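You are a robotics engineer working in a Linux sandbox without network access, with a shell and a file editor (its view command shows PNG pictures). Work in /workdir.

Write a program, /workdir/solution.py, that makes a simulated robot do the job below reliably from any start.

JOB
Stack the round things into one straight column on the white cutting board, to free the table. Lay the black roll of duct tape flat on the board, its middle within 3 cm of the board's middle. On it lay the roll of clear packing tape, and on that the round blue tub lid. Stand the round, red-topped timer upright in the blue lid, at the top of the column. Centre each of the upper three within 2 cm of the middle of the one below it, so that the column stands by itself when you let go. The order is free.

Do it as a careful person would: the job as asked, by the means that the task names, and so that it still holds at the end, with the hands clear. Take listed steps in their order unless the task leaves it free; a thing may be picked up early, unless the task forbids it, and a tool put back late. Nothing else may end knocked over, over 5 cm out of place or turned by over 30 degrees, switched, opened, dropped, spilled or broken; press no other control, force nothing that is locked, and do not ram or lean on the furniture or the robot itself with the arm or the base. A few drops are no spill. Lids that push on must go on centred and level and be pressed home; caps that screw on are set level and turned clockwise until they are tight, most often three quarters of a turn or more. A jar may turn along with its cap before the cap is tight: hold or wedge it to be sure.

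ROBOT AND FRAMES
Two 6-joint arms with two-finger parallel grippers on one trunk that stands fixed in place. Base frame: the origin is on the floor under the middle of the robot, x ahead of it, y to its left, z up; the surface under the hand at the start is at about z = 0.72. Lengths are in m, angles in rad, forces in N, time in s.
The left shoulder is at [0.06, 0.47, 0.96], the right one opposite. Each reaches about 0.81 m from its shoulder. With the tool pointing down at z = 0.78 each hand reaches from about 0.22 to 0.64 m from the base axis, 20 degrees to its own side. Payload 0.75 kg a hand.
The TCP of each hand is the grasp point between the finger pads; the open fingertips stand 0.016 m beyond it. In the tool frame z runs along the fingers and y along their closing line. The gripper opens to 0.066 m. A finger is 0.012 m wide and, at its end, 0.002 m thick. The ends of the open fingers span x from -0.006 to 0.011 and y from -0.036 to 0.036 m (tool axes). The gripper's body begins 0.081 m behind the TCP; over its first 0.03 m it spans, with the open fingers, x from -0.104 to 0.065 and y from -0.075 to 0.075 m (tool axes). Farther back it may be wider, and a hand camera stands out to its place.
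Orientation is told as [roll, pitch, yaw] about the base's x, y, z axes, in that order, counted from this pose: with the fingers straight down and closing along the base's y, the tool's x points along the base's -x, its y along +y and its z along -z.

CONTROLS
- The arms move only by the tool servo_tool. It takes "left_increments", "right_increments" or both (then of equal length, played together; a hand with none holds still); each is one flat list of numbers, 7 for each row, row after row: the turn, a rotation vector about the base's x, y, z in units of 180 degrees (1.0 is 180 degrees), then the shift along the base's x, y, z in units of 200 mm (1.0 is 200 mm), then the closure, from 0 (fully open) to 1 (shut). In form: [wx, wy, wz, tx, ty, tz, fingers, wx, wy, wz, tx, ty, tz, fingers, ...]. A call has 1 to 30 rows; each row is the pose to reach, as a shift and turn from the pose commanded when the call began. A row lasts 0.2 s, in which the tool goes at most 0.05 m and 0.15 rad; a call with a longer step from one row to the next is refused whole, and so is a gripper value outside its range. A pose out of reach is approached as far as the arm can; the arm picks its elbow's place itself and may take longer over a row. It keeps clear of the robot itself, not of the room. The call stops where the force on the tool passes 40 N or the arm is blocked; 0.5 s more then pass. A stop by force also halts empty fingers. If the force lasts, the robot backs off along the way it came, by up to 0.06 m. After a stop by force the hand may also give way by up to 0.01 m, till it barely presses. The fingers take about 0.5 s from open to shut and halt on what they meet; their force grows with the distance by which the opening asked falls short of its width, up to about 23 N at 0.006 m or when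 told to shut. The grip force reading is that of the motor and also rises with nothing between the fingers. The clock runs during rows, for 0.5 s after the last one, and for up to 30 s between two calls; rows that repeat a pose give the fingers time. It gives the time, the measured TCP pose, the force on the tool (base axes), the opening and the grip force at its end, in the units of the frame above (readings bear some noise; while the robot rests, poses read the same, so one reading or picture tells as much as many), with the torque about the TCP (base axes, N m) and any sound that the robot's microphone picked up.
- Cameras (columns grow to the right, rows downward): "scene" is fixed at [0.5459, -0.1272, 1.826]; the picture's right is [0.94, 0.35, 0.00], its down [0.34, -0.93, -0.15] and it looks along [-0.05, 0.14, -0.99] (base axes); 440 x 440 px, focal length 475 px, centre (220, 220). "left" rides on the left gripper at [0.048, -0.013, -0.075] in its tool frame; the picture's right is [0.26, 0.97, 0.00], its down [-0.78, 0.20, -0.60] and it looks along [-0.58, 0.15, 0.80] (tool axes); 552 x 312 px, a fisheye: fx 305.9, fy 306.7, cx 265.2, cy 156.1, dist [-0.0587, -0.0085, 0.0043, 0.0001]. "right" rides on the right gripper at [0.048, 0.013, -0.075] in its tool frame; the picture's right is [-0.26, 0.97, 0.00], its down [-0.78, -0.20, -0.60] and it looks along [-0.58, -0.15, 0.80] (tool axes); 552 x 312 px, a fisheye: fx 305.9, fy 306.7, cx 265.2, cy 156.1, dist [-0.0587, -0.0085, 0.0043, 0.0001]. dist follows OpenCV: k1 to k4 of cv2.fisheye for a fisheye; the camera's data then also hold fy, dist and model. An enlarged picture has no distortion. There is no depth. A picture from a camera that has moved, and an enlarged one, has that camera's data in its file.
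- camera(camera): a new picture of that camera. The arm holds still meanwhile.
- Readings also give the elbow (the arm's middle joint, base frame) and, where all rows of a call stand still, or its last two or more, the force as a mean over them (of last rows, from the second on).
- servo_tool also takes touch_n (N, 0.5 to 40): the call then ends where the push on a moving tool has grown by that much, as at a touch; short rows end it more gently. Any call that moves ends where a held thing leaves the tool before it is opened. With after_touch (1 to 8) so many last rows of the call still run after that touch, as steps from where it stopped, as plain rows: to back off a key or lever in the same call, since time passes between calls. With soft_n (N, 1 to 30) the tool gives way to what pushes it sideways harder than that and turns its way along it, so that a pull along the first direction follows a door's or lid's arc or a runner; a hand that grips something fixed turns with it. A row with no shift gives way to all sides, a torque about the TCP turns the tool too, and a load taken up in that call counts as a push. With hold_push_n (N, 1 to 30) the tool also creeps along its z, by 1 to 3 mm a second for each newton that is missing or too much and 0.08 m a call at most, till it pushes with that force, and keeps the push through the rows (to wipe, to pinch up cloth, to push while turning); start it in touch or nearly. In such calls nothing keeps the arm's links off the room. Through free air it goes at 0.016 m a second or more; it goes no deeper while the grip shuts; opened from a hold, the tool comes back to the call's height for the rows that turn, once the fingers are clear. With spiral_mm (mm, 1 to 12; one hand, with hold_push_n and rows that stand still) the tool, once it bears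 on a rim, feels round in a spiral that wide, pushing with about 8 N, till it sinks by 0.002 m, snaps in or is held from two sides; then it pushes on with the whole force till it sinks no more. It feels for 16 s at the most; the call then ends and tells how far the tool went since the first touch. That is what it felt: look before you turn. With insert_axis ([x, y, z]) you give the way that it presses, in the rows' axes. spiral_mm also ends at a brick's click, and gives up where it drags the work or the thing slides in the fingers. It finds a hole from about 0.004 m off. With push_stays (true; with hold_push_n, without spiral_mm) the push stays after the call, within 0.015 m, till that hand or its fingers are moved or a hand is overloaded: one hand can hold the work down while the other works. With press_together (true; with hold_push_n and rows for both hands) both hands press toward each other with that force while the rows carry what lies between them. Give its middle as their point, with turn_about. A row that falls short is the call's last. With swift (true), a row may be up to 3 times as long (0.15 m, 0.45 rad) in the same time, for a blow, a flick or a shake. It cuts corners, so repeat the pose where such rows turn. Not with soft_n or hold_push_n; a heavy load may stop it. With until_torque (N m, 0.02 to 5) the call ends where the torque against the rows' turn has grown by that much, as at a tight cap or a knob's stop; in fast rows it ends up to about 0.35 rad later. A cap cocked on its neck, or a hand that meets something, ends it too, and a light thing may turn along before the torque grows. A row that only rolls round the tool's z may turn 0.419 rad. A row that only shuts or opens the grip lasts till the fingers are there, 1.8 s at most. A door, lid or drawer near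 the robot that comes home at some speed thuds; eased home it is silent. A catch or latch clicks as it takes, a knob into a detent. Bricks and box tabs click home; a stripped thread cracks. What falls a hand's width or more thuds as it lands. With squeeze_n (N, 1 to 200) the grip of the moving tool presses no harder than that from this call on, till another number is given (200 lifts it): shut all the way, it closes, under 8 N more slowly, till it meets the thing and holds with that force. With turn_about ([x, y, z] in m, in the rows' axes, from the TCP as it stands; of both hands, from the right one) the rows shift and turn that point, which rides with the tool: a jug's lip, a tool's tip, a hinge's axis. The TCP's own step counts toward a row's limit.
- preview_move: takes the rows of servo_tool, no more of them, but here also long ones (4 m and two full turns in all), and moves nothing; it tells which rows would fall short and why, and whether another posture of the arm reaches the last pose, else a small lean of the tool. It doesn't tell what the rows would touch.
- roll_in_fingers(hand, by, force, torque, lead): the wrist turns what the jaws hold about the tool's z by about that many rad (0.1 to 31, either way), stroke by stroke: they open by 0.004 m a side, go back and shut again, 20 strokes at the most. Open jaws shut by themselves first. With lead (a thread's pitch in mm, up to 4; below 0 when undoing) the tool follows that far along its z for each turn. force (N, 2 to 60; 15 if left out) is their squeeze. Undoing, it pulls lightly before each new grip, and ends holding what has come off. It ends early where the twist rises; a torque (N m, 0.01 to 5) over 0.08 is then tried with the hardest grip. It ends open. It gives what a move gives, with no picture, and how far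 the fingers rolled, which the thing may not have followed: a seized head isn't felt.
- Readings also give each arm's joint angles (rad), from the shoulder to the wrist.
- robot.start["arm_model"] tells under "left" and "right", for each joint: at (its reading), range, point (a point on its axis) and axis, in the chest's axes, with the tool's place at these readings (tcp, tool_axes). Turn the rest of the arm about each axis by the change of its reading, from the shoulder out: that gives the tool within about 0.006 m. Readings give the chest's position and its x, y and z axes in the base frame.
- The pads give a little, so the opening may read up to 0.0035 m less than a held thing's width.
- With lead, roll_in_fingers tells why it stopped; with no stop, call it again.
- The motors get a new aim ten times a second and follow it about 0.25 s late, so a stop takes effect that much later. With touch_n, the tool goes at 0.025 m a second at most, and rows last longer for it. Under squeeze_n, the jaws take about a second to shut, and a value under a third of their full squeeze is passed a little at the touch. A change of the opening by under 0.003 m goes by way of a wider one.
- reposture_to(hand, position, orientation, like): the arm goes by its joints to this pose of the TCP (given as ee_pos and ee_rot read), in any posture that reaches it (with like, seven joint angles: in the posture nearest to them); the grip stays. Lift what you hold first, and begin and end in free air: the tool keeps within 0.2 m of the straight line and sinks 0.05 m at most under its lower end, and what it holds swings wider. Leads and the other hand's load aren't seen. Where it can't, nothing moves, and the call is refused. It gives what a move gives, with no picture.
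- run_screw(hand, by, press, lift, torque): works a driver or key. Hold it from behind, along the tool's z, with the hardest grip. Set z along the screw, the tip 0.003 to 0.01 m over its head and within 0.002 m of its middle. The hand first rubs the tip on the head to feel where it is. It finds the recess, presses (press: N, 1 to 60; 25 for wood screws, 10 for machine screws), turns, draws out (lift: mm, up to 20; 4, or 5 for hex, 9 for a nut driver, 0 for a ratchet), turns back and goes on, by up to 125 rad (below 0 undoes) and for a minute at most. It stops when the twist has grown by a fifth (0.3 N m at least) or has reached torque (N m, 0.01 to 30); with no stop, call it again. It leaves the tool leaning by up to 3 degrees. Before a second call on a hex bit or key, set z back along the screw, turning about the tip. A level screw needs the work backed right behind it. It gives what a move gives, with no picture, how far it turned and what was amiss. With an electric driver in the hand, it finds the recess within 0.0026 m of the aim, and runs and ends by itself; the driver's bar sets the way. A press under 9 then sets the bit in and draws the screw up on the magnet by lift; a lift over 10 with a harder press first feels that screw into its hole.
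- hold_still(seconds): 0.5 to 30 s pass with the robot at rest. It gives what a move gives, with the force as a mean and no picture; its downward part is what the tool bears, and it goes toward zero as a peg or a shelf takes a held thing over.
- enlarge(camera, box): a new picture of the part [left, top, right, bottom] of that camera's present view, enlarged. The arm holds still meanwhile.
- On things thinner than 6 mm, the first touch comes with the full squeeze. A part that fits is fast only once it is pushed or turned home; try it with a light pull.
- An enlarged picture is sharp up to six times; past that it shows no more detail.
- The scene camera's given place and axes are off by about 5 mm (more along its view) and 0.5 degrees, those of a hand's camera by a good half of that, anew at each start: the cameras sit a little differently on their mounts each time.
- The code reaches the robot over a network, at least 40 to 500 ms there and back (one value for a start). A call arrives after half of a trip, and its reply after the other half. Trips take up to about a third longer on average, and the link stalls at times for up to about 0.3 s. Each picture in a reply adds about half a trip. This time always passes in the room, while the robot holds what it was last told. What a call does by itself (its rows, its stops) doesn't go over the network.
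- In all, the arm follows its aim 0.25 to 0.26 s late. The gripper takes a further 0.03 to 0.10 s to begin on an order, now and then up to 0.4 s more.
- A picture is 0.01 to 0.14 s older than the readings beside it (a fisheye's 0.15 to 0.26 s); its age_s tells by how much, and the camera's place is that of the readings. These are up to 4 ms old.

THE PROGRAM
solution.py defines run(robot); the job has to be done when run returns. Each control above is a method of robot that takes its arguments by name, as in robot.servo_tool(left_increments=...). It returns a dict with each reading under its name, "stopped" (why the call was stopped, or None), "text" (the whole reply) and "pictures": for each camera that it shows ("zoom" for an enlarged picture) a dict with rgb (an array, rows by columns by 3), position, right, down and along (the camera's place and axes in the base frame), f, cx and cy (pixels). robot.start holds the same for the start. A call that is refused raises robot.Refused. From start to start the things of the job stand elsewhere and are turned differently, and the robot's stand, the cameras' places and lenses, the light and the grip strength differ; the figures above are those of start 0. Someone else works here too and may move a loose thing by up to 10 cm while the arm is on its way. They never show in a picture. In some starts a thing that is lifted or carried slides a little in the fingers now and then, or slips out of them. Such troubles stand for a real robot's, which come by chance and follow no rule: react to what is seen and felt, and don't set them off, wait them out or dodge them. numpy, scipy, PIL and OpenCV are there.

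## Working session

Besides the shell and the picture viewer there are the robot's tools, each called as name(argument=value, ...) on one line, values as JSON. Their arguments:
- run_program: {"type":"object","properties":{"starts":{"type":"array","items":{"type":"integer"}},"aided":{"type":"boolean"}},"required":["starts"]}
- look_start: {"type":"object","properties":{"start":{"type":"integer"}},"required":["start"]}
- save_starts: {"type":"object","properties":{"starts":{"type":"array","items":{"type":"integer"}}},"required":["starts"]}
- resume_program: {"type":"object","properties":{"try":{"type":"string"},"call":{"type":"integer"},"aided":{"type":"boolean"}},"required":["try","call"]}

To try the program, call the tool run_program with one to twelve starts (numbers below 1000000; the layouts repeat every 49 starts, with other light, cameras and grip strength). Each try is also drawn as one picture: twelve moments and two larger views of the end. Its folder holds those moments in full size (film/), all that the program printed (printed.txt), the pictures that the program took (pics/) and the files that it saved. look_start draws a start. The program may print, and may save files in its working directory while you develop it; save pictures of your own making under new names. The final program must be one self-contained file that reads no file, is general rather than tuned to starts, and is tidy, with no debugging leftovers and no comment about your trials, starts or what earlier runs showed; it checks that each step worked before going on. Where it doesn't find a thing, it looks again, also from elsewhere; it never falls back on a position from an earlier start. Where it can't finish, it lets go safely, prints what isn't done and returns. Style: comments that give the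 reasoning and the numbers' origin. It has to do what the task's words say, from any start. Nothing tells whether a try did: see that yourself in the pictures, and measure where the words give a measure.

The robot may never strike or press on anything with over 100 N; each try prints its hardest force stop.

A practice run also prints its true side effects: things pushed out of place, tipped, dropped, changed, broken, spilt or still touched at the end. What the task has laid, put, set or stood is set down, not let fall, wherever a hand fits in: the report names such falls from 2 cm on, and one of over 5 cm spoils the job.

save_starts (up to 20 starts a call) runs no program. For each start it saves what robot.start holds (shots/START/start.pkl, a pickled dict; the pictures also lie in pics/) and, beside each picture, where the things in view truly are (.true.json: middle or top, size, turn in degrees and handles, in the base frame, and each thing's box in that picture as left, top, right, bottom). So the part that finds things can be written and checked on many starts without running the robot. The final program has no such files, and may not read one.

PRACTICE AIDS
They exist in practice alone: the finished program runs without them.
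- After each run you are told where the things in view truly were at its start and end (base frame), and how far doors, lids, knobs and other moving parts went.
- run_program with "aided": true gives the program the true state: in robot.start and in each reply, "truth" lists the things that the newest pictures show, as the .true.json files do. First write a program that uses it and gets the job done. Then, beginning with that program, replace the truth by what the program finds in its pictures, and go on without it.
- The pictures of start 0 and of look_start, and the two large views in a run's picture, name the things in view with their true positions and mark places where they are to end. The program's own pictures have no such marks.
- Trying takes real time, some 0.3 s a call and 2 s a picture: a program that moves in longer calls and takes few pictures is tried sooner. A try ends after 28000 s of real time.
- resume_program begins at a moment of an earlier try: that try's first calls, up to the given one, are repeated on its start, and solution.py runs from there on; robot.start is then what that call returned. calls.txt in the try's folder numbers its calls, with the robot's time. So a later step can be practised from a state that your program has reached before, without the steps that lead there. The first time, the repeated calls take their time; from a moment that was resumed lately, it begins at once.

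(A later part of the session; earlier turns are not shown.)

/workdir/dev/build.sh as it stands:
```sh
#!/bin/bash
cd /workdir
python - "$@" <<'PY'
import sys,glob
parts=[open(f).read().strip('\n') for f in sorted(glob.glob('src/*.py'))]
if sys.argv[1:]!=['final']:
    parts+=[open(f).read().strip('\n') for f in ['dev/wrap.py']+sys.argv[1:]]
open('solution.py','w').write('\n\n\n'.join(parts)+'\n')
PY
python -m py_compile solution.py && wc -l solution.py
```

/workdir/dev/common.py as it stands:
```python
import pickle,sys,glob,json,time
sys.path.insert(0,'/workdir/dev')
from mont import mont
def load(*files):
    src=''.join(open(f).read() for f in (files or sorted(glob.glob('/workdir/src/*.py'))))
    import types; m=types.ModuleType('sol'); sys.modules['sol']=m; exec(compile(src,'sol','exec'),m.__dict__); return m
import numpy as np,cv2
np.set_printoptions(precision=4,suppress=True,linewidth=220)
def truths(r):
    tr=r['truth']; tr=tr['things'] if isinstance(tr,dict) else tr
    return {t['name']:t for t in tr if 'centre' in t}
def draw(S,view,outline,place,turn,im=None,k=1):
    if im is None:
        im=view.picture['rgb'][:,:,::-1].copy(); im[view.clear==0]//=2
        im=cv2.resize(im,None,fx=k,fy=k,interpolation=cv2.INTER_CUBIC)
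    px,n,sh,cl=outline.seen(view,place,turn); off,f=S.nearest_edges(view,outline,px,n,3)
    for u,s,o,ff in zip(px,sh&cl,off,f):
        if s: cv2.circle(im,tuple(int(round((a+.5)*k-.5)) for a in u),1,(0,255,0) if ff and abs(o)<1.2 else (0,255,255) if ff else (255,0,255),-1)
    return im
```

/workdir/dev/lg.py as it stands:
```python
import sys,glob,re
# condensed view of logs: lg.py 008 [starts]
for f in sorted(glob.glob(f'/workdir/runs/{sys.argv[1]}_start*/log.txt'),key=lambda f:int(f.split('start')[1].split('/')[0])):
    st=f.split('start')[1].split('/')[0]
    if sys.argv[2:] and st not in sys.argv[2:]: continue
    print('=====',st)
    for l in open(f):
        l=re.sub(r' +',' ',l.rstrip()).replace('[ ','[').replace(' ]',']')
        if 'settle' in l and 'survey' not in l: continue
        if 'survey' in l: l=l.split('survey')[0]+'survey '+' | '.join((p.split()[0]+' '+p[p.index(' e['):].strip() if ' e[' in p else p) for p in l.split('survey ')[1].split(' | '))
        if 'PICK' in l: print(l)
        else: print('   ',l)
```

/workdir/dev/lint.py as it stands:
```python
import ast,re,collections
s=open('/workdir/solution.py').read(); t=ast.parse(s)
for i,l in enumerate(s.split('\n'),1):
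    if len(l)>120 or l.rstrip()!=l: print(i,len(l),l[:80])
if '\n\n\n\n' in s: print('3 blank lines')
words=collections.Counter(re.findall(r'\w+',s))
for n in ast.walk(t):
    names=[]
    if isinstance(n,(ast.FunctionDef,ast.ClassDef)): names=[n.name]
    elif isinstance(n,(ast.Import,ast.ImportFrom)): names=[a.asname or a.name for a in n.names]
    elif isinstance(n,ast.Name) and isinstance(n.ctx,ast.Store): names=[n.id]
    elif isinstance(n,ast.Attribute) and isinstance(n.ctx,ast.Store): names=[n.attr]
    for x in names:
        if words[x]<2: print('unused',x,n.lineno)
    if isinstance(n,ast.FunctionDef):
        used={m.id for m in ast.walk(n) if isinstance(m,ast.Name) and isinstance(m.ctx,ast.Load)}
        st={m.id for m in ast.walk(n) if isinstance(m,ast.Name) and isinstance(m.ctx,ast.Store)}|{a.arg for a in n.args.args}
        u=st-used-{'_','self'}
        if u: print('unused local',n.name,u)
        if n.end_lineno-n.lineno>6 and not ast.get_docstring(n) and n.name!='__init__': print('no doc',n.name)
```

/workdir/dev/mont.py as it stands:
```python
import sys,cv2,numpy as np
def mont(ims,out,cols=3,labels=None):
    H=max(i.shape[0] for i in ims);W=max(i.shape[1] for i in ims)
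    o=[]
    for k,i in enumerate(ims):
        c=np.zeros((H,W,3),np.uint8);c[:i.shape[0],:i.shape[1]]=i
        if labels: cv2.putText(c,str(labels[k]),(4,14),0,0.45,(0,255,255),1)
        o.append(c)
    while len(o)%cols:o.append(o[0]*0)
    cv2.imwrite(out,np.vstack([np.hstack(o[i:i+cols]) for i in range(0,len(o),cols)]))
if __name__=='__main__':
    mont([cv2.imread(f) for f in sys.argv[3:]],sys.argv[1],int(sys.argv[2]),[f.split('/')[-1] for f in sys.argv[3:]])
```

run_program(starts=[343043,22,49028,490003,890], aided=true)

```text
start 343043: the program ran to its end; ended at 309 s after 175 calls; force stops 0; side effects: none; picture: runs/032_start343043/film.png
truly, at the start (base frame, m): duct tape middle [0.651, 0.284, 0.744], turned 2.0 degrees; cutting board top [0.529, -0.001, 0.731], turned -88.0 degrees; packing tape roll middle [0.411, 0.3, 0.744], turned 77.0 degrees; tub lid middle [0.633, -0.359, 0.729], turned 138.0 degrees; kitchen timer middle [0.471, -0.307, 0.737], turned 104.0 degrees; loose tape end middle [0.358, 0.252, 0.744], turned to 0.0 degrees (shut -12.0, open 100.0); steel ruler middle [0.506, 0.206, 0.721], turned -180.0 degrees; cutting board middle [0.529, -0.001, 0.726], turned -88.0 degrees; timer dial middle [0.471, -0.307, 0.768], turned to 0.0 degrees (shut 0.0, open 355.0)
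truly, at the end (base frame, m): duct tape middle [0.528, 0.006, 0.755], turned 12.0 degrees; packing tape roll middle [0.525, 0.005, 0.803], turned 136.0 degrees; tub lid middle [0.527, 0.012, 0.836], turned 148.0 degrees; kitchen timer middle [0.53, 0.014, 0.849], turned 167.0 degrees; tape machine lever middle [0.468, -0.695, 0.833], turned to -0.0 degrees (shut 0.0, open 65.0); tape machine cover middle [0.413, -0.605, 0.799], turned to -0.0 degrees (shut 0.0, open 105.0); glue gun switch middle [0.461, -0.828, 0.83], slid to 0.0 (shut 0.0, open 0.007); glue stick in the gun middle [0.433, -0.877, 0.825], slid to 0.0 (shut 0.0, open 0.055); hot glue gun middle [0.478, -0.8, 0.774], turned 60.0 degrees; tape machine middle [0.458, -0.605, 0.76], turned -90.0 degrees; glue gun trigger middle [0.472, -0.81, 0.763], turned to -0.0 degrees (shut 0.0, open 20.0); pencil middle [0.48, -0.465, 0.724], turned 7.0 degrees; hot glue gun plug middle [0.46, -1.078, 0.86], turned 180.0 degrees; hot glue gun cord middle [0.457, -1.0, 0.744]
truly, parts that move: loose tape end turns from -12 (shut) to 100 (open) degrees: 0 at the start, -1.4 to 0 on the way, -1.4 at the end; timer dial turns from 0 (shut) to 355 (open) degrees: 0 at the start, 0 to 0 on the way, 0 at the end; tape machine lever turns from 0 (shut) to 65 (open) degrees: -0 at the start, -0 to -0 on the way, -0 at the end; tape machine cover turns from 0 (shut) to 105 (open) degrees: -0 at the start, -0 to -0 on the way, -0 at the end; glue gun switch slides from 0 (shut) to 7 (open) mm: 0 at the start, 0 to 0 on the way, 0 at the end; glue stick in the gun slides from 0 (shut) to 55 (open) mm: 0 at the start, 0 to 0 on the way, 0 at the end; glue gun trigger turns from 0 (shut) to 20 (open) degrees: -0 at the start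, -0 to -0 on the way, -0 at the end; bend of the front tape strip turns from 0 (shut) to 100 (open) degrees: -0.2 at the start, -0.2 to -0.2 on the way, -0.2 at the end
Looking again after this: stopped in row 10 (right hand): the held thing left the tool; the commanded pose is now the measured one.
The column stands.

start 22: the program ran to its end; ended at 356 s after 205 calls; force stops 0; side effects: none; picture: runs/032_start22/film.png
truly, at the start (base frame, m): duct tape middle [0.651, 0.365, 0.744], turned 91.0 degrees; cutting board top [0.571, 0.02, 0.731], turned 92.0 degrees; packing tape roll middle [0.475, 0.295, 0.744], turned -9.0 degrees; tub lid middle [0.614, -0.326, 0.729], turned -3.0 degrees; kitchen timer middle [0.362, -0.243, 0.737], turned -175.0 degrees; timer dial middle [0.362, -0.243, 0.768], turned to 0.0 degrees (shut 0.0, open 355.0); cutting board middle [0.571, 0.02, 0.726], turned 92.0 degrees; pencil middle [0.43, -0.415, 0.724], turned 7.0 degrees; steel ruler middle [0.506, 0.208, 0.721], turned -180.0 degrees
truly, at the end (base frame, m): duct tape middle [0.577, 0.017, 0.755], turned 115.0 degrees; packing tape roll middle [0.575, 0.017, 0.803], turned 60.0 degrees; tub lid middle [0.571, 0.015, 0.836], turned -29.0 degrees; kitchen timer middle [0.571, 0.016, 0.849], turned -158.0 degrees; tape machine lever middle [0.418, -0.645, 0.833], turned to -0.0 degrees (shut 0.0, open 65.0); glue gun switch middle [0.411, -0.778, 0.83], slid to 0.0 (shut 0.0, open 0.007); glue stick in the gun middle [0.383, -0.827, 0.825], slid to 0.0 (shut 0.0, open 0.055); tape machine cover middle [0.363, -0.555, 0.799], turned to -0.0 degrees (shut 0.0, open 105.0); hot glue gun middle [0.428, -0.75, 0.774], turned 60.0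 degrees; glue gun trigger middle [0.422, -0.76, 0.763], turned to -0.0 degrees (shut 0.0, open 20.0); tape machine middle [0.408, -0.555, 0.76], turned -90.0 degrees; hot glue gun plug middle [0.41, -1.028, 0.86], turned 180.0 degrees; hot glue gun cord middle [0.407, -0.95, 0.744]; five-cornered cardboard offcut middle [0.505, -0.866, 0.722], turned -78.0 degrees; pencil middle [0.43, -0.415, 0.724], turned 7.0 degrees; cardboard patch middle [0.6, -0.712, 0.722], turned -5.0 degrees
truly, parts that move: timer dial turns from 0 (shut) to 355 (open) degrees: 0 at the start, 0 to 1 on the way, 1 at the end; tape machine lever turns from 0 (shut) to 65 (open) degrees: -0 at the start, -0 to -0 on the way, -0 at the end; glue gun switch slides from 0 (shut) to 7 (open) mm: 0 at the start, 0 to 0 on the way, 0 at the end; glue stick in the gun slides from 0 (shut) to 55 (open) mm: 0 at the start, 0 to 0 on the way, 0 at the end; tape machine cover turns from 0 (shut) to 105 (open) degrees: -0 at the start, -0 to -0 on the way, -0 at the end; glue gun trigger turns from 0 (shut) to 20 (open) degrees: -0 at the start, -0 to -0 on the way, -0 at the end; end of the front tape strip turns from 0 (shut) to 150 (open) degrees: -0.1 at the start, -0.1 to -0.1 on the way, -0.1 at the end; loose tape end turns from -12 (shut) to 100 (open) degrees: 0 at the start, -0.3 to 0.1 on the way, -0.3 at the end
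Looking again after this: stopped in row 8 (left hand): the held thing left the tool; the commanded pose is now the measured one.
Looking again after this: stopped in row 1 (right hand): the held thing left the tool; the commanded pose is now the measured one.
The column stands.

start 49028: the program ran to its end; ended at 339 s after 188 calls; force stops 0; side effects: none; picture: runs/032_start49028/film.png
truly, at the start (base frame, m): duct tape middle [0.535, 0.399, 0.744], turned 174.0 degrees; cutting board top [0.556, -0.013, 0.731], turned -87.0 degrees; packing tape roll middle [0.375, 0.384, 0.744], turned 44.0 degrees; tub lid middle [0.624, -0.305, 0.729], turned -34.0 degrees; kitchen timer middle [0.382, -0.31, 0.737], turned 169.0 degrees; loose tape end middle [0.305, 0.373, 0.744], turned to 0.0 degrees (shut -12.0, open 100.0); steel ruler middle [0.481, 0.208, 0.721], turned -180.0 degrees; cutting board middle [0.556, -0.013, 0.726], turned -87.0 degrees; timer dial middle [0.382, -0.31, 0.768], turned to 0.0 degrees (shut 0.0, open 355.0)
truly, at the end (base frame, m): duct tape middle [0.564, -0.013, 0.755], turned 47.0 degrees; packing tape roll middle [0.569, -0.008, 0.803], turned -51.0 degrees; tub lid middle [0.557, -0.005, 0.836], turned -22.0 degrees; kitchen timer middle [0.562, -0.007, 0.849], turned -109.0 degrees; tape machine lever middle [0.468, -0.645, 0.833], turned to -0.0 degrees (shut 0.0, open 65.0); glue gun switch middle [0.461, -0.778, 0.83], slid to 0.0 (shut 0.0, open 0.007); glue stick in the gun middle [0.433, -0.827, 0.825], slid to 0.0 (shut 0.0, open 0.055); tape machine cover middle [0.413, -0.555, 0.799], turned to -0.0 degrees (shut 0.0, open 105.0); hot glue gun middle [0.478, -0.75, 0.774],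 turned 60.0 degrees; glue gun trigger middle [0.472, -0.76, 0.763], turned to -0.0 degrees (shut 0.0, open 20.0); tape machine middle [0.458, -0.555, 0.76], turned -90.0 degrees; hot glue gun plug middle [0.46, -1.028, 0.86], turned 180.0 degrees; hot glue gun cord middle [0.457, -0.95, 0.744]; five-cornered cardboard offcut middle [0.555, -0.866, 0.722], turned -78.0 degrees; pencil middle [0.48, -0.415, 0.724], turned 7.0 degrees
truly, parts that move: loose tape end turns from -12 (shut) to 100 (open) degrees: 0 at the start, 0 to 6.9 on the way, 6.9 at the end; timer dial turns from 0 (shut) to 355 (open) degrees: 0 at the start, 0 to 0 on the way, 0 at the end; tape machine lever turns from 0 (shut) to 65 (open) degrees: -0 at the start, -0 to -0 on the way, -0 at the end; glue gun switch slides from 0 (shut) to 7 (open) mm: 0 at the start, 0 to 0 on the way, 0 at the end; glue stick in the gun slides from 0 (shut) to 55 (open) mm: 0 at the start, 0 to 0 on the way, 0 at the end; tape machine cover turns from 0 (shut) to 105 (open) degrees: -0 at the start, -0 to -0 on the way, -0 at the end; glue gun trigger turns from 0 (shut) to 20 (open) degrees: -0 at the start, -0 to -0 on the way, -0 at the end; bend of the front tape strip turns from 0 (shut) to 100 (open) degrees: -0.2 at the start, -0.2 to -0.2 on the way, -0.2 at the end
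The column stands.

start 490003: the program ran to its end; ended at 348 s after 211 calls; force stops 0; side effects: none; picture: runs/032_start490003/film.png
truly, at the start (base frame, m): duct tape middle [0.696, 0.288, 0.744], turned 23.0 degrees; cutting board top [0.518, -0.048, 0.731], turned -88.0 degrees; packing tape roll middle [0.373, 0.262, 0.744], turned -38.0 degrees; tub lid middle [0.684, -0.336, 0.729], turned 166.0 degrees; kitchen timer middle [0.481, -0.346, 0.737], turned -136.0 degrees; cutting board middle [0.518, -0.048, 0.726], turned -88.0 degrees; timer dial middle [0.481, -0.346, 0.768], turned to 0.0 degrees (shut 0.0, open 355.0); steel ruler middle [0.495, 0.158, 0.721], turned -179.0 degrees
truly, at the end (base frame, m): duct tape middle [0.523, -0.051, 0.755], turned -13.0 degrees; packing tape roll middle [0.525, -0.051, 0.803], turned -131.0 degrees; tub lid middle [0.527, -0.052, 0.836], turned -159.0 degrees; kitchen timer middle [0.526, -0.054, 0.849], turned -149.0 degrees; tape machine lever middle [0.418, -0.695, 0.833], turned to -0.0 degrees (shut 0.0, open 65.0); tape machine cover middle [0.363, -0.605, 0.799], turned to -0.0 degrees (shut 0.0, open 105.0); glue gun switch middle [0.412, -0.828, 0.83], slid to 0.0 (shut 0.0, open 0.007); glue stick in the gun middle [0.383, -0.877, 0.825], slid to 0.0 (shut 0.0, open 0.055); hot glue gun middle [0.428, -0.8, 0.774], turned 60.0 degrees; tape machine middle [0.408, -0.605, 0.76], turned -90.0 degrees; glue gun trigger middle [0.422, -0.81, 0.763], turned to -0.0 degrees (shut 0.0, open 20.0); pencil middle [0.43, -0.465, 0.724], turned 7.0 degrees; hot glue gun plug middle [0.41, -1.078, 0.86], turned -180.0 degrees; hot glue gun cord middle [0.407, -1.0, 0.744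]; five-cornered cardboard offcut middle [0.505, -0.916, 0.722], turned -78.0 degrees; cardboard patch middle [0.6, -0.762, 0.722], turned -5.0 degrees
truly, parts that move: timer dial turns from 0 (shut) to 355 (open) degrees: 0 at the start, 0 to 0 on the way, 0 at the end; tape machine lever turns from 0 (shut) to 65 (open) degrees: -0 at the start, -0 to -0 on the way, -0 at the end; tape machine cover turns from 0 (shut) to 105 (open) degrees: -0 at the start, -0 to -0 on the way, -0 at the end; glue gun switch slides from 0 (shut) to 7 (open) mm: 0 at the start, 0 to 0 on the way, 0 at the end; glue stick in the gun slides from 0 (shut) to 55 (open) mm: 0 at the start, 0 to 0 on the way, 0 at the end; glue gun trigger turns from 0 (shut) to 20 (open) degrees: -0 at the start, -0 to -0 on the way, -0 at the end; loose tape end turns from -12 (shut) to 100 (open) degrees: 0 at the start, 0 to 1.1 on the way, 0.8 at the end; end of the front tape strip turns from 0 (shut) to 150 (open) degrees: -0.1 at the start, -0.1 to -0.1 on the way, -0.1 at the end
Looking again after this: the right hand's camera does not show the packing tape where it was.
The column stands.

start 890: the program ran to its end; ended at 258 s after 166 calls; force stops 0; side effects: none; picture: runs/032_start890/film.png
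truly, at the start (base frame, m): duct tape middle [0.659, 0.292, 0.744], turned -89.0 degrees; cutting board top [0.479, -0.056, 0.731], turned -88.0 degrees; packing tape roll middle [0.473, 0.236, 0.744], turned 14.0 degrees; tub lid middle [0.614, -0.314, 0.729], turned -79.0 degrees; kitchen timer middle [0.422, -0.325, 0.737], turned 180.0 degrees; cutting board middle [0.479, -0.056, 0.726], turned -88.0 degrees; timer dial middle [0.422, -0.325, 0.768], turned to 0.0 degrees (shut 0.0, open 355.0); steel ruler middle [0.456, 0.151, 0.721], turned -179.0 degrees; pencil middle [0.43, -0.415, 0.724], turned 7.0 degrees
truly, at the end (base frame, m): duct tape middle [0.477, -0.054, 0.755], turned -112.0 degrees; packing tape roll middle [0.477, -0.058, 0.803], turned 50.0 degrees; tub lid middle [0.476, -0.05, 0.836], turned -70.0 degrees; kitchen timer middle [0.479, -0.049, 0.849], turned -159.0 degrees; tape machine lever middle [0.418, -0.645, 0.833], turned to -0.0 degrees (shut 0.0, open 65.0); glue gun switch middle [0.412, -0.778, 0.83], slid to 0.0 (shut 0.0, open 0.007); glue stick in the gun middle [0.383, -0.827, 0.825], slid to 0.0 (shut 0.0, open 0.055); tape machine cover middle [0.363, -0.555, 0.799], turned to -0.0 degrees (shut 0.0, open 105.0); hot glue gun middle [0.428, -0.75, 0.774], turned 60.0 degrees; glue gun trigger middle [0.422, -0.76, 0.763], turned to -0.0 degrees (shut 0.0, open 20.0); tape machine middle [0.408, -0.555, 0.76], turned -90.0 degrees; hot glue gun plug middle [0.41, -1.028, 0.86], turned -180.0 degrees; hot glue gun cord middle [0.407, -0.95, 0.744]; five-cornered cardboard offcut middle [0.505, -0.866, 0.722], turned -78.0 degrees; pencil middle [0.43, -0.415, 0.724], turned 7.0 degrees; cardboard patch middle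 [0.6, -0.712, 0.722], turned -5.0 degrees
truly, parts that move: timer dial turns from 0 (shut) to 355 (open) degrees: 0 at the start, 0 to 0 on the way, 0 at the end; glue gun switch slides from 0 (shut) to 7 (open) mm: 0 at the start, 0 to 0 on the way, 0 at the end; tape machine lever turns from 0 (shut) to 65 (open) degrees: -0 at the start, -0 to -0 on the way, -0 at the end; glue stick in the gun slides from 0 (shut) to 55 (open) mm: 0 at the start, 0 to 0 on the way, 0 at the end; tape machine cover turns from 0 (shut) to 105 (open) degrees: -0 at the start, -0 to -0 on the way, -0 at the end; glue gun trigger turns from 0 (shut) to 20 (open) degrees: -0 at the start, -0 to -0 on the way, -0 at the end; loose tape end turns from -12 (shut) to 100 (open) degrees: 0 at the start, -3.3 to 0 on the way, -3.2 at the end; end of the front tape strip turns from 0 (shut) to 150 (open) degrees: -0.1 at the start, -0.1 to -0.1 on the way, -0.1 at the end
Looking again after this: the left hand's camera does not show the packing tape where it was.
The column stands.
```

```bash
cd /workdir/dev && python holds.py 032 | cut -c1-190; grep -h -A1 "feel" /workdir/runs/032_*/log.txt | grep -v '^--' | paste - - | sed 's/  */ /g' | awk -F'down at' '{split($2,a,/[][ ]+/); if (a[4]>11) print}' | cut -c1-220
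```

```text
 22 duct l t0.60 g36 | 0(35,1) ! STOP stopped in row 8 (left hand): the held thing left the tool; the  ! stopped in row 8 (left hand): the held thing left the tool; the comma off355
 22 duct l t0.60 g34 | 2(35,2) 24(54,6) 23(54,6) | down 19 off8
 22 pack l t0.60 g37 | 16(54,2) 21(53,2) 21k(51,4) | down 16 off3
 22 tub r t0.75 g21 | 10(20,1) 13(25,2) 12(25,4) | down 3 off4
 22 time r t0.15 g33 | 0(32,0) 0k(32,0) ! STOP stopped in row 1 (right hand): the held thing left the tool; the ! stopped in row 1 (right hand): the held thing left the tool; the comm off177
 22 time l t0.67 g36 | 2(36,2) 4(37,1) | down 3 off0
890 duct l t0.60 g34 | 0(35,1) 0k(35,1) 0k(35,1) | down 1 off4
890 pack l t0.60 ! the left hand's camera does not show the packing tape where it was. off304
890 pack l t0.60 g36 | 10k(35,2) 10k(37,1) 10k(38,1) | down 6 off4
890 tub r t0.22 g25 | 9(25,1) 9(24,1) 10(25,1) | down -2 off8
890 time r t0.22 g34 | 6(36,2) 5(36,2) 6(36,3) | down 4 off3
49028 duct l t0.60 g38 | 2(38,2) 1(42,3) 0(38,5) | down 2 off10
49028 pack l t0.15 g34 | 1(35,1) 0(34,2) 1(35,3) | down -1 off167
49028 pack r t0.60 g40 | 25(59,2) 24(57,3) 25(60,3) | down 25 off7
49028 tub r t0.60 g23 | 4(29,6) 6(31,6) 5(32,6) | down 1 off12
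49028 time r t0.67 g29 | 0(30,1) 0k(33,2) 4(36,5) | down 4 off6
343043 duct l t0.53 g38 | 4(38,1) 6(41,1) 5(42,2) | down 6 off8
343043 pack l t0.53 g29 | 0(28,3) 0k(34,2) 0k(37,2) | down 3 off3
343043 tub r t0.45 g24 | 7(25,2) 8(27,1) 15(32,2) | down 5 off6
343043 time r t0.60 g32 | 10k(31,1) ! STOP stopped in row 10 (right hand): the held thing left the tool; th ! stopped in row 10 (right hand): the held thing left the tool; the com off284
343043 time r t0.60 g33 | 0(33,1) 0(33,1) 0k(28,2) | down -4 off4
490003 duct l t0.75 g35 | 10k(35,1) 10k(34,2) 7(33,2) | down -1 off6
490003 pack l t0.22 g26 | 10k(25,3) 10k(26,2) 10k(24,3) | down -8 off169
490003 pack r t0.38 ! the right hand's camera does not show the packing tape where it was. off169
490003 pack r t0.30 g37 | 10k(36,1) 0(36,1) 0k(35,1) | down -0 off2
490003 tub r t0.38 g25 | 6(28,4) 5(28,4) 10(30,6) | down -1 off3
490003 time r t0.38 g34 | 0(34,1) 0k(34,1) 4(40,1) | down 12 off3
[ 61 107] feel True [-4. -2. -3.6 -2.7 -0.1 -0.6 -0.6 -0.7 -1.3 -0.6 -1.2 -0.4]	[ 61 107] down at [ 3.5 1. 18.8] w 17.3
[102 175] feel True [-1.4 -3.3 -2.2 -3.2 -3.1 -0.9 -0.3 -1.4 -0.5 -0.4 -0.2 -0.1 0. ]	[102 175] down at [ 3.9 -1.4 16. ] w 14.0
[204 335] feel True [-5. 0.5 -0.2 1.3]	[204 335] down at [-1.6 -3.2 12.2] w 60.6
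[111 200] feel True [-2.7 -3.4 -3.3 -3.1 -1.4 -0.1 -0.3 -0.2 -0.1 -0.1 0.1]	[111 200] down at [ 1.3 1.1 24.6] w 13.8
```

```bash
cd /workdir/dev && python lg.py 032 490003 | sed -n '/PICK packing tape right/,+9p' | head -14 | cut -c1-230; python - <<'E'
from common import *
start,P=pickle.load(open('/workdir/runs/032_start490003/pics.pkl','rb'))
L=open('/workdir/runs/032_start490003/log.txt').read().split('\n')
n0=int([l for l in L if 'does not show' in l][0][1:4])
ims=[];lab=[]
for n,k,held,r in P:
    if n0-9<=n<=n0 and 'right' in r['pictures']:
        ims.append(r['pictures']['right']['rgb'][:,:,::-1]); lab.append(n)
mont(ims,'a.png',3,lab)
E
```

```text
[88 142] PICK packing tape right cost 0.03 tilt 0.38 side -1 h 0.87->0.61 [360.6 -37.9 731.5] -> [528.9 -54.2 779.5] want [7.1 -45. 35.8]
    [91 152] Looking again after this: the right hand's camera does not show the packing tape where it was.
    [97 160] survey duct e[5.9 -3.2 0.5] l0/0 off6 | pack e[4.6 -3.9 0.5] l0/0 off169 | tub e[9.3 -3.7 0.] l1/0 off449 | time e[8. -5.2 0.] l2/0 off205 | board [518. -48.]
[97 160] PICK packing tape right cost 0.21 tilt 0.30 side -1 h 1.83->0.35 [360.6 -37.9 731.5] -> [528.9 -54.2 779.5] want [6.6 -45. 35.6]
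    [99 170] sight d [-0.9 0.5 -0.4] e [0.1 -0.8 0.1]
    [104 177] sight d [-0.4 -0.5 1.1] e [-0.3 -1.3 1.2]
    [108 185] gripped w 14.2 tcp-true [4. -45.3 36.6] F 32.9
    [110 186] droop 10.0 (kept) w 14.2 tcp-true [3.2 -44.7 35.8] tilt 1
    [113 190] droop 0.3 w 14.2 tcp-true [3.7 -44.3 35.7] tilt 1
    [119 201] droop 0.3 (kept) w 14.2 tcp-true [1.5 -44.5 35.2] tilt 1
```

View /workdir/dev/a.png

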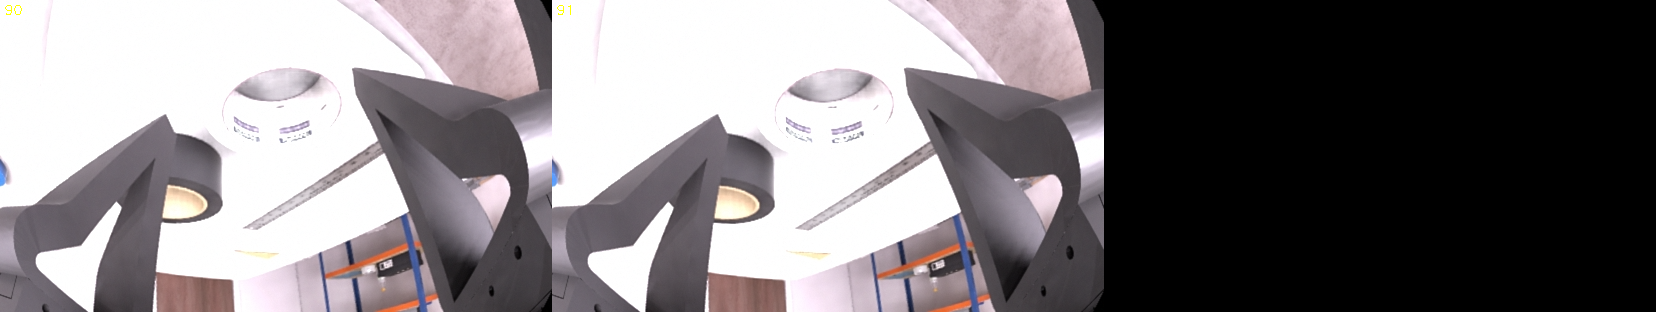

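```bash
cd /workdir && dev/build.sh final && python dev/lint.py; awk 'length>120' solution.py | wc -l; diff dev/final_028.py solution.py; cp solution.py dev/final_033.py; md5sum solution.py; grep -n -i -E "truth|open\(|pickle|start [0-9]|trial|debug" solution.py
```

```text
1261 solution.py
unused __add__ 141
0
344,347c344,347
<     top=ring_of(0.015, 12) + 0.061 * UP, tones=(ANY, ANY, (0.25, 9)),
<     outline=rim(0.0309, 0.0502, RED, MORE, 0.08, faces=(10, -90))       # the red cap's foot and rounded shoulder
<     + rim(0.0295, 0.0557, RED, MORE, 0.08, faces=(10, 55))
<     + rim(0.026, 0.0586, RED, MORE, 0.08, faces=(55, 90)))
---
>     top=ring_of(0.015, 12) + 0.056 * UP, tones=(ANY, ANY, (0.2, 9)),    # inside the cap: its top glares from aside
>     outline=rim(0.0309, 0.0502, RED, MORE, 0.08, faces=(21, -90))       # the red cap's foot, shoulder and flat top
>     + rim(0.0285, 0.0565, RED, MORE, 0.08, faces=(21, 62))
>     + rim(0.021, 0.0605, RED, MORE, 0.08, faces=(62, 90)))
907,908c907,908
<         The hand stops to see how the thing hangs when it is up, before it passes over what it is
<         to stand on, and over that. At the last two stops, `check` may object to going on.
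---
>         The hand stops to see how the thing hangs: just off the ground, before it climbs to what it
>         is to stand on, and over that. At the last two stops, `check` may object to going on.
914,917c914,918
<         way = [*way_over(start, end, BOARD_Z + CLEARANCE + offset[2], points, obstacles), end]
<         middles = [p.point - about_z(p.heading) @ offset for p in way]
<         near = sum(apart(middle, middles[-1]) > thing.radius + DUCT_TAPE.radius + 0.015 for middle in middles)
<         self.follow(way[:1], 0.06)
---
>         way = [start, *way_over(start, end, BOARD_Z + CLEARANCE + offset[2], points, obstacles), end]
>         places = [p.point - about_z(p.heading) @ offset for p in way]
>         stop = max((i for i, place in enumerate(places) if place[2] < BOARD_Z + CLEARANCE + 0.005
>                     and apart(place, places[-1]) > thing.radius + DUCT_TAPE.radius + 0.015), default=0)
>         self.follow([start], 0.06)
919c920
<         for leg in (way[:near], way[max(near - 1, 0):]) if near > 1 else (way,):
---
>         for leg in (way[:stop + 1], way[stop:]) if stop > 1 else (way,):
926c927
<     def feel_down(self, most):
---
>     def feel_down(self, most, safe_z=0.0):
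930c931,932
<         millimetre, 5 mm tell that the weight has been taken over, and press very little.
---
>         millimetre, 5 mm tell that the weight has been taken over, and press very little. Friction
>         alone may feign up to 8 mm, so over `safe_z`, where a mistake would mean a fall, it takes 12.
938c940
<             if behind > 0.005:
---
>             if behind > (0.005 if self.point[2] < safe_z else 0.012):
955c957
<         if not self.feel_down(droop + 0.042):
---
>         if not self.feel_down(droop + 0.042, pose.point[2] + 0.015):
9d5194e30d6e7d3055db4a8e682cdd9c  solution.py
```

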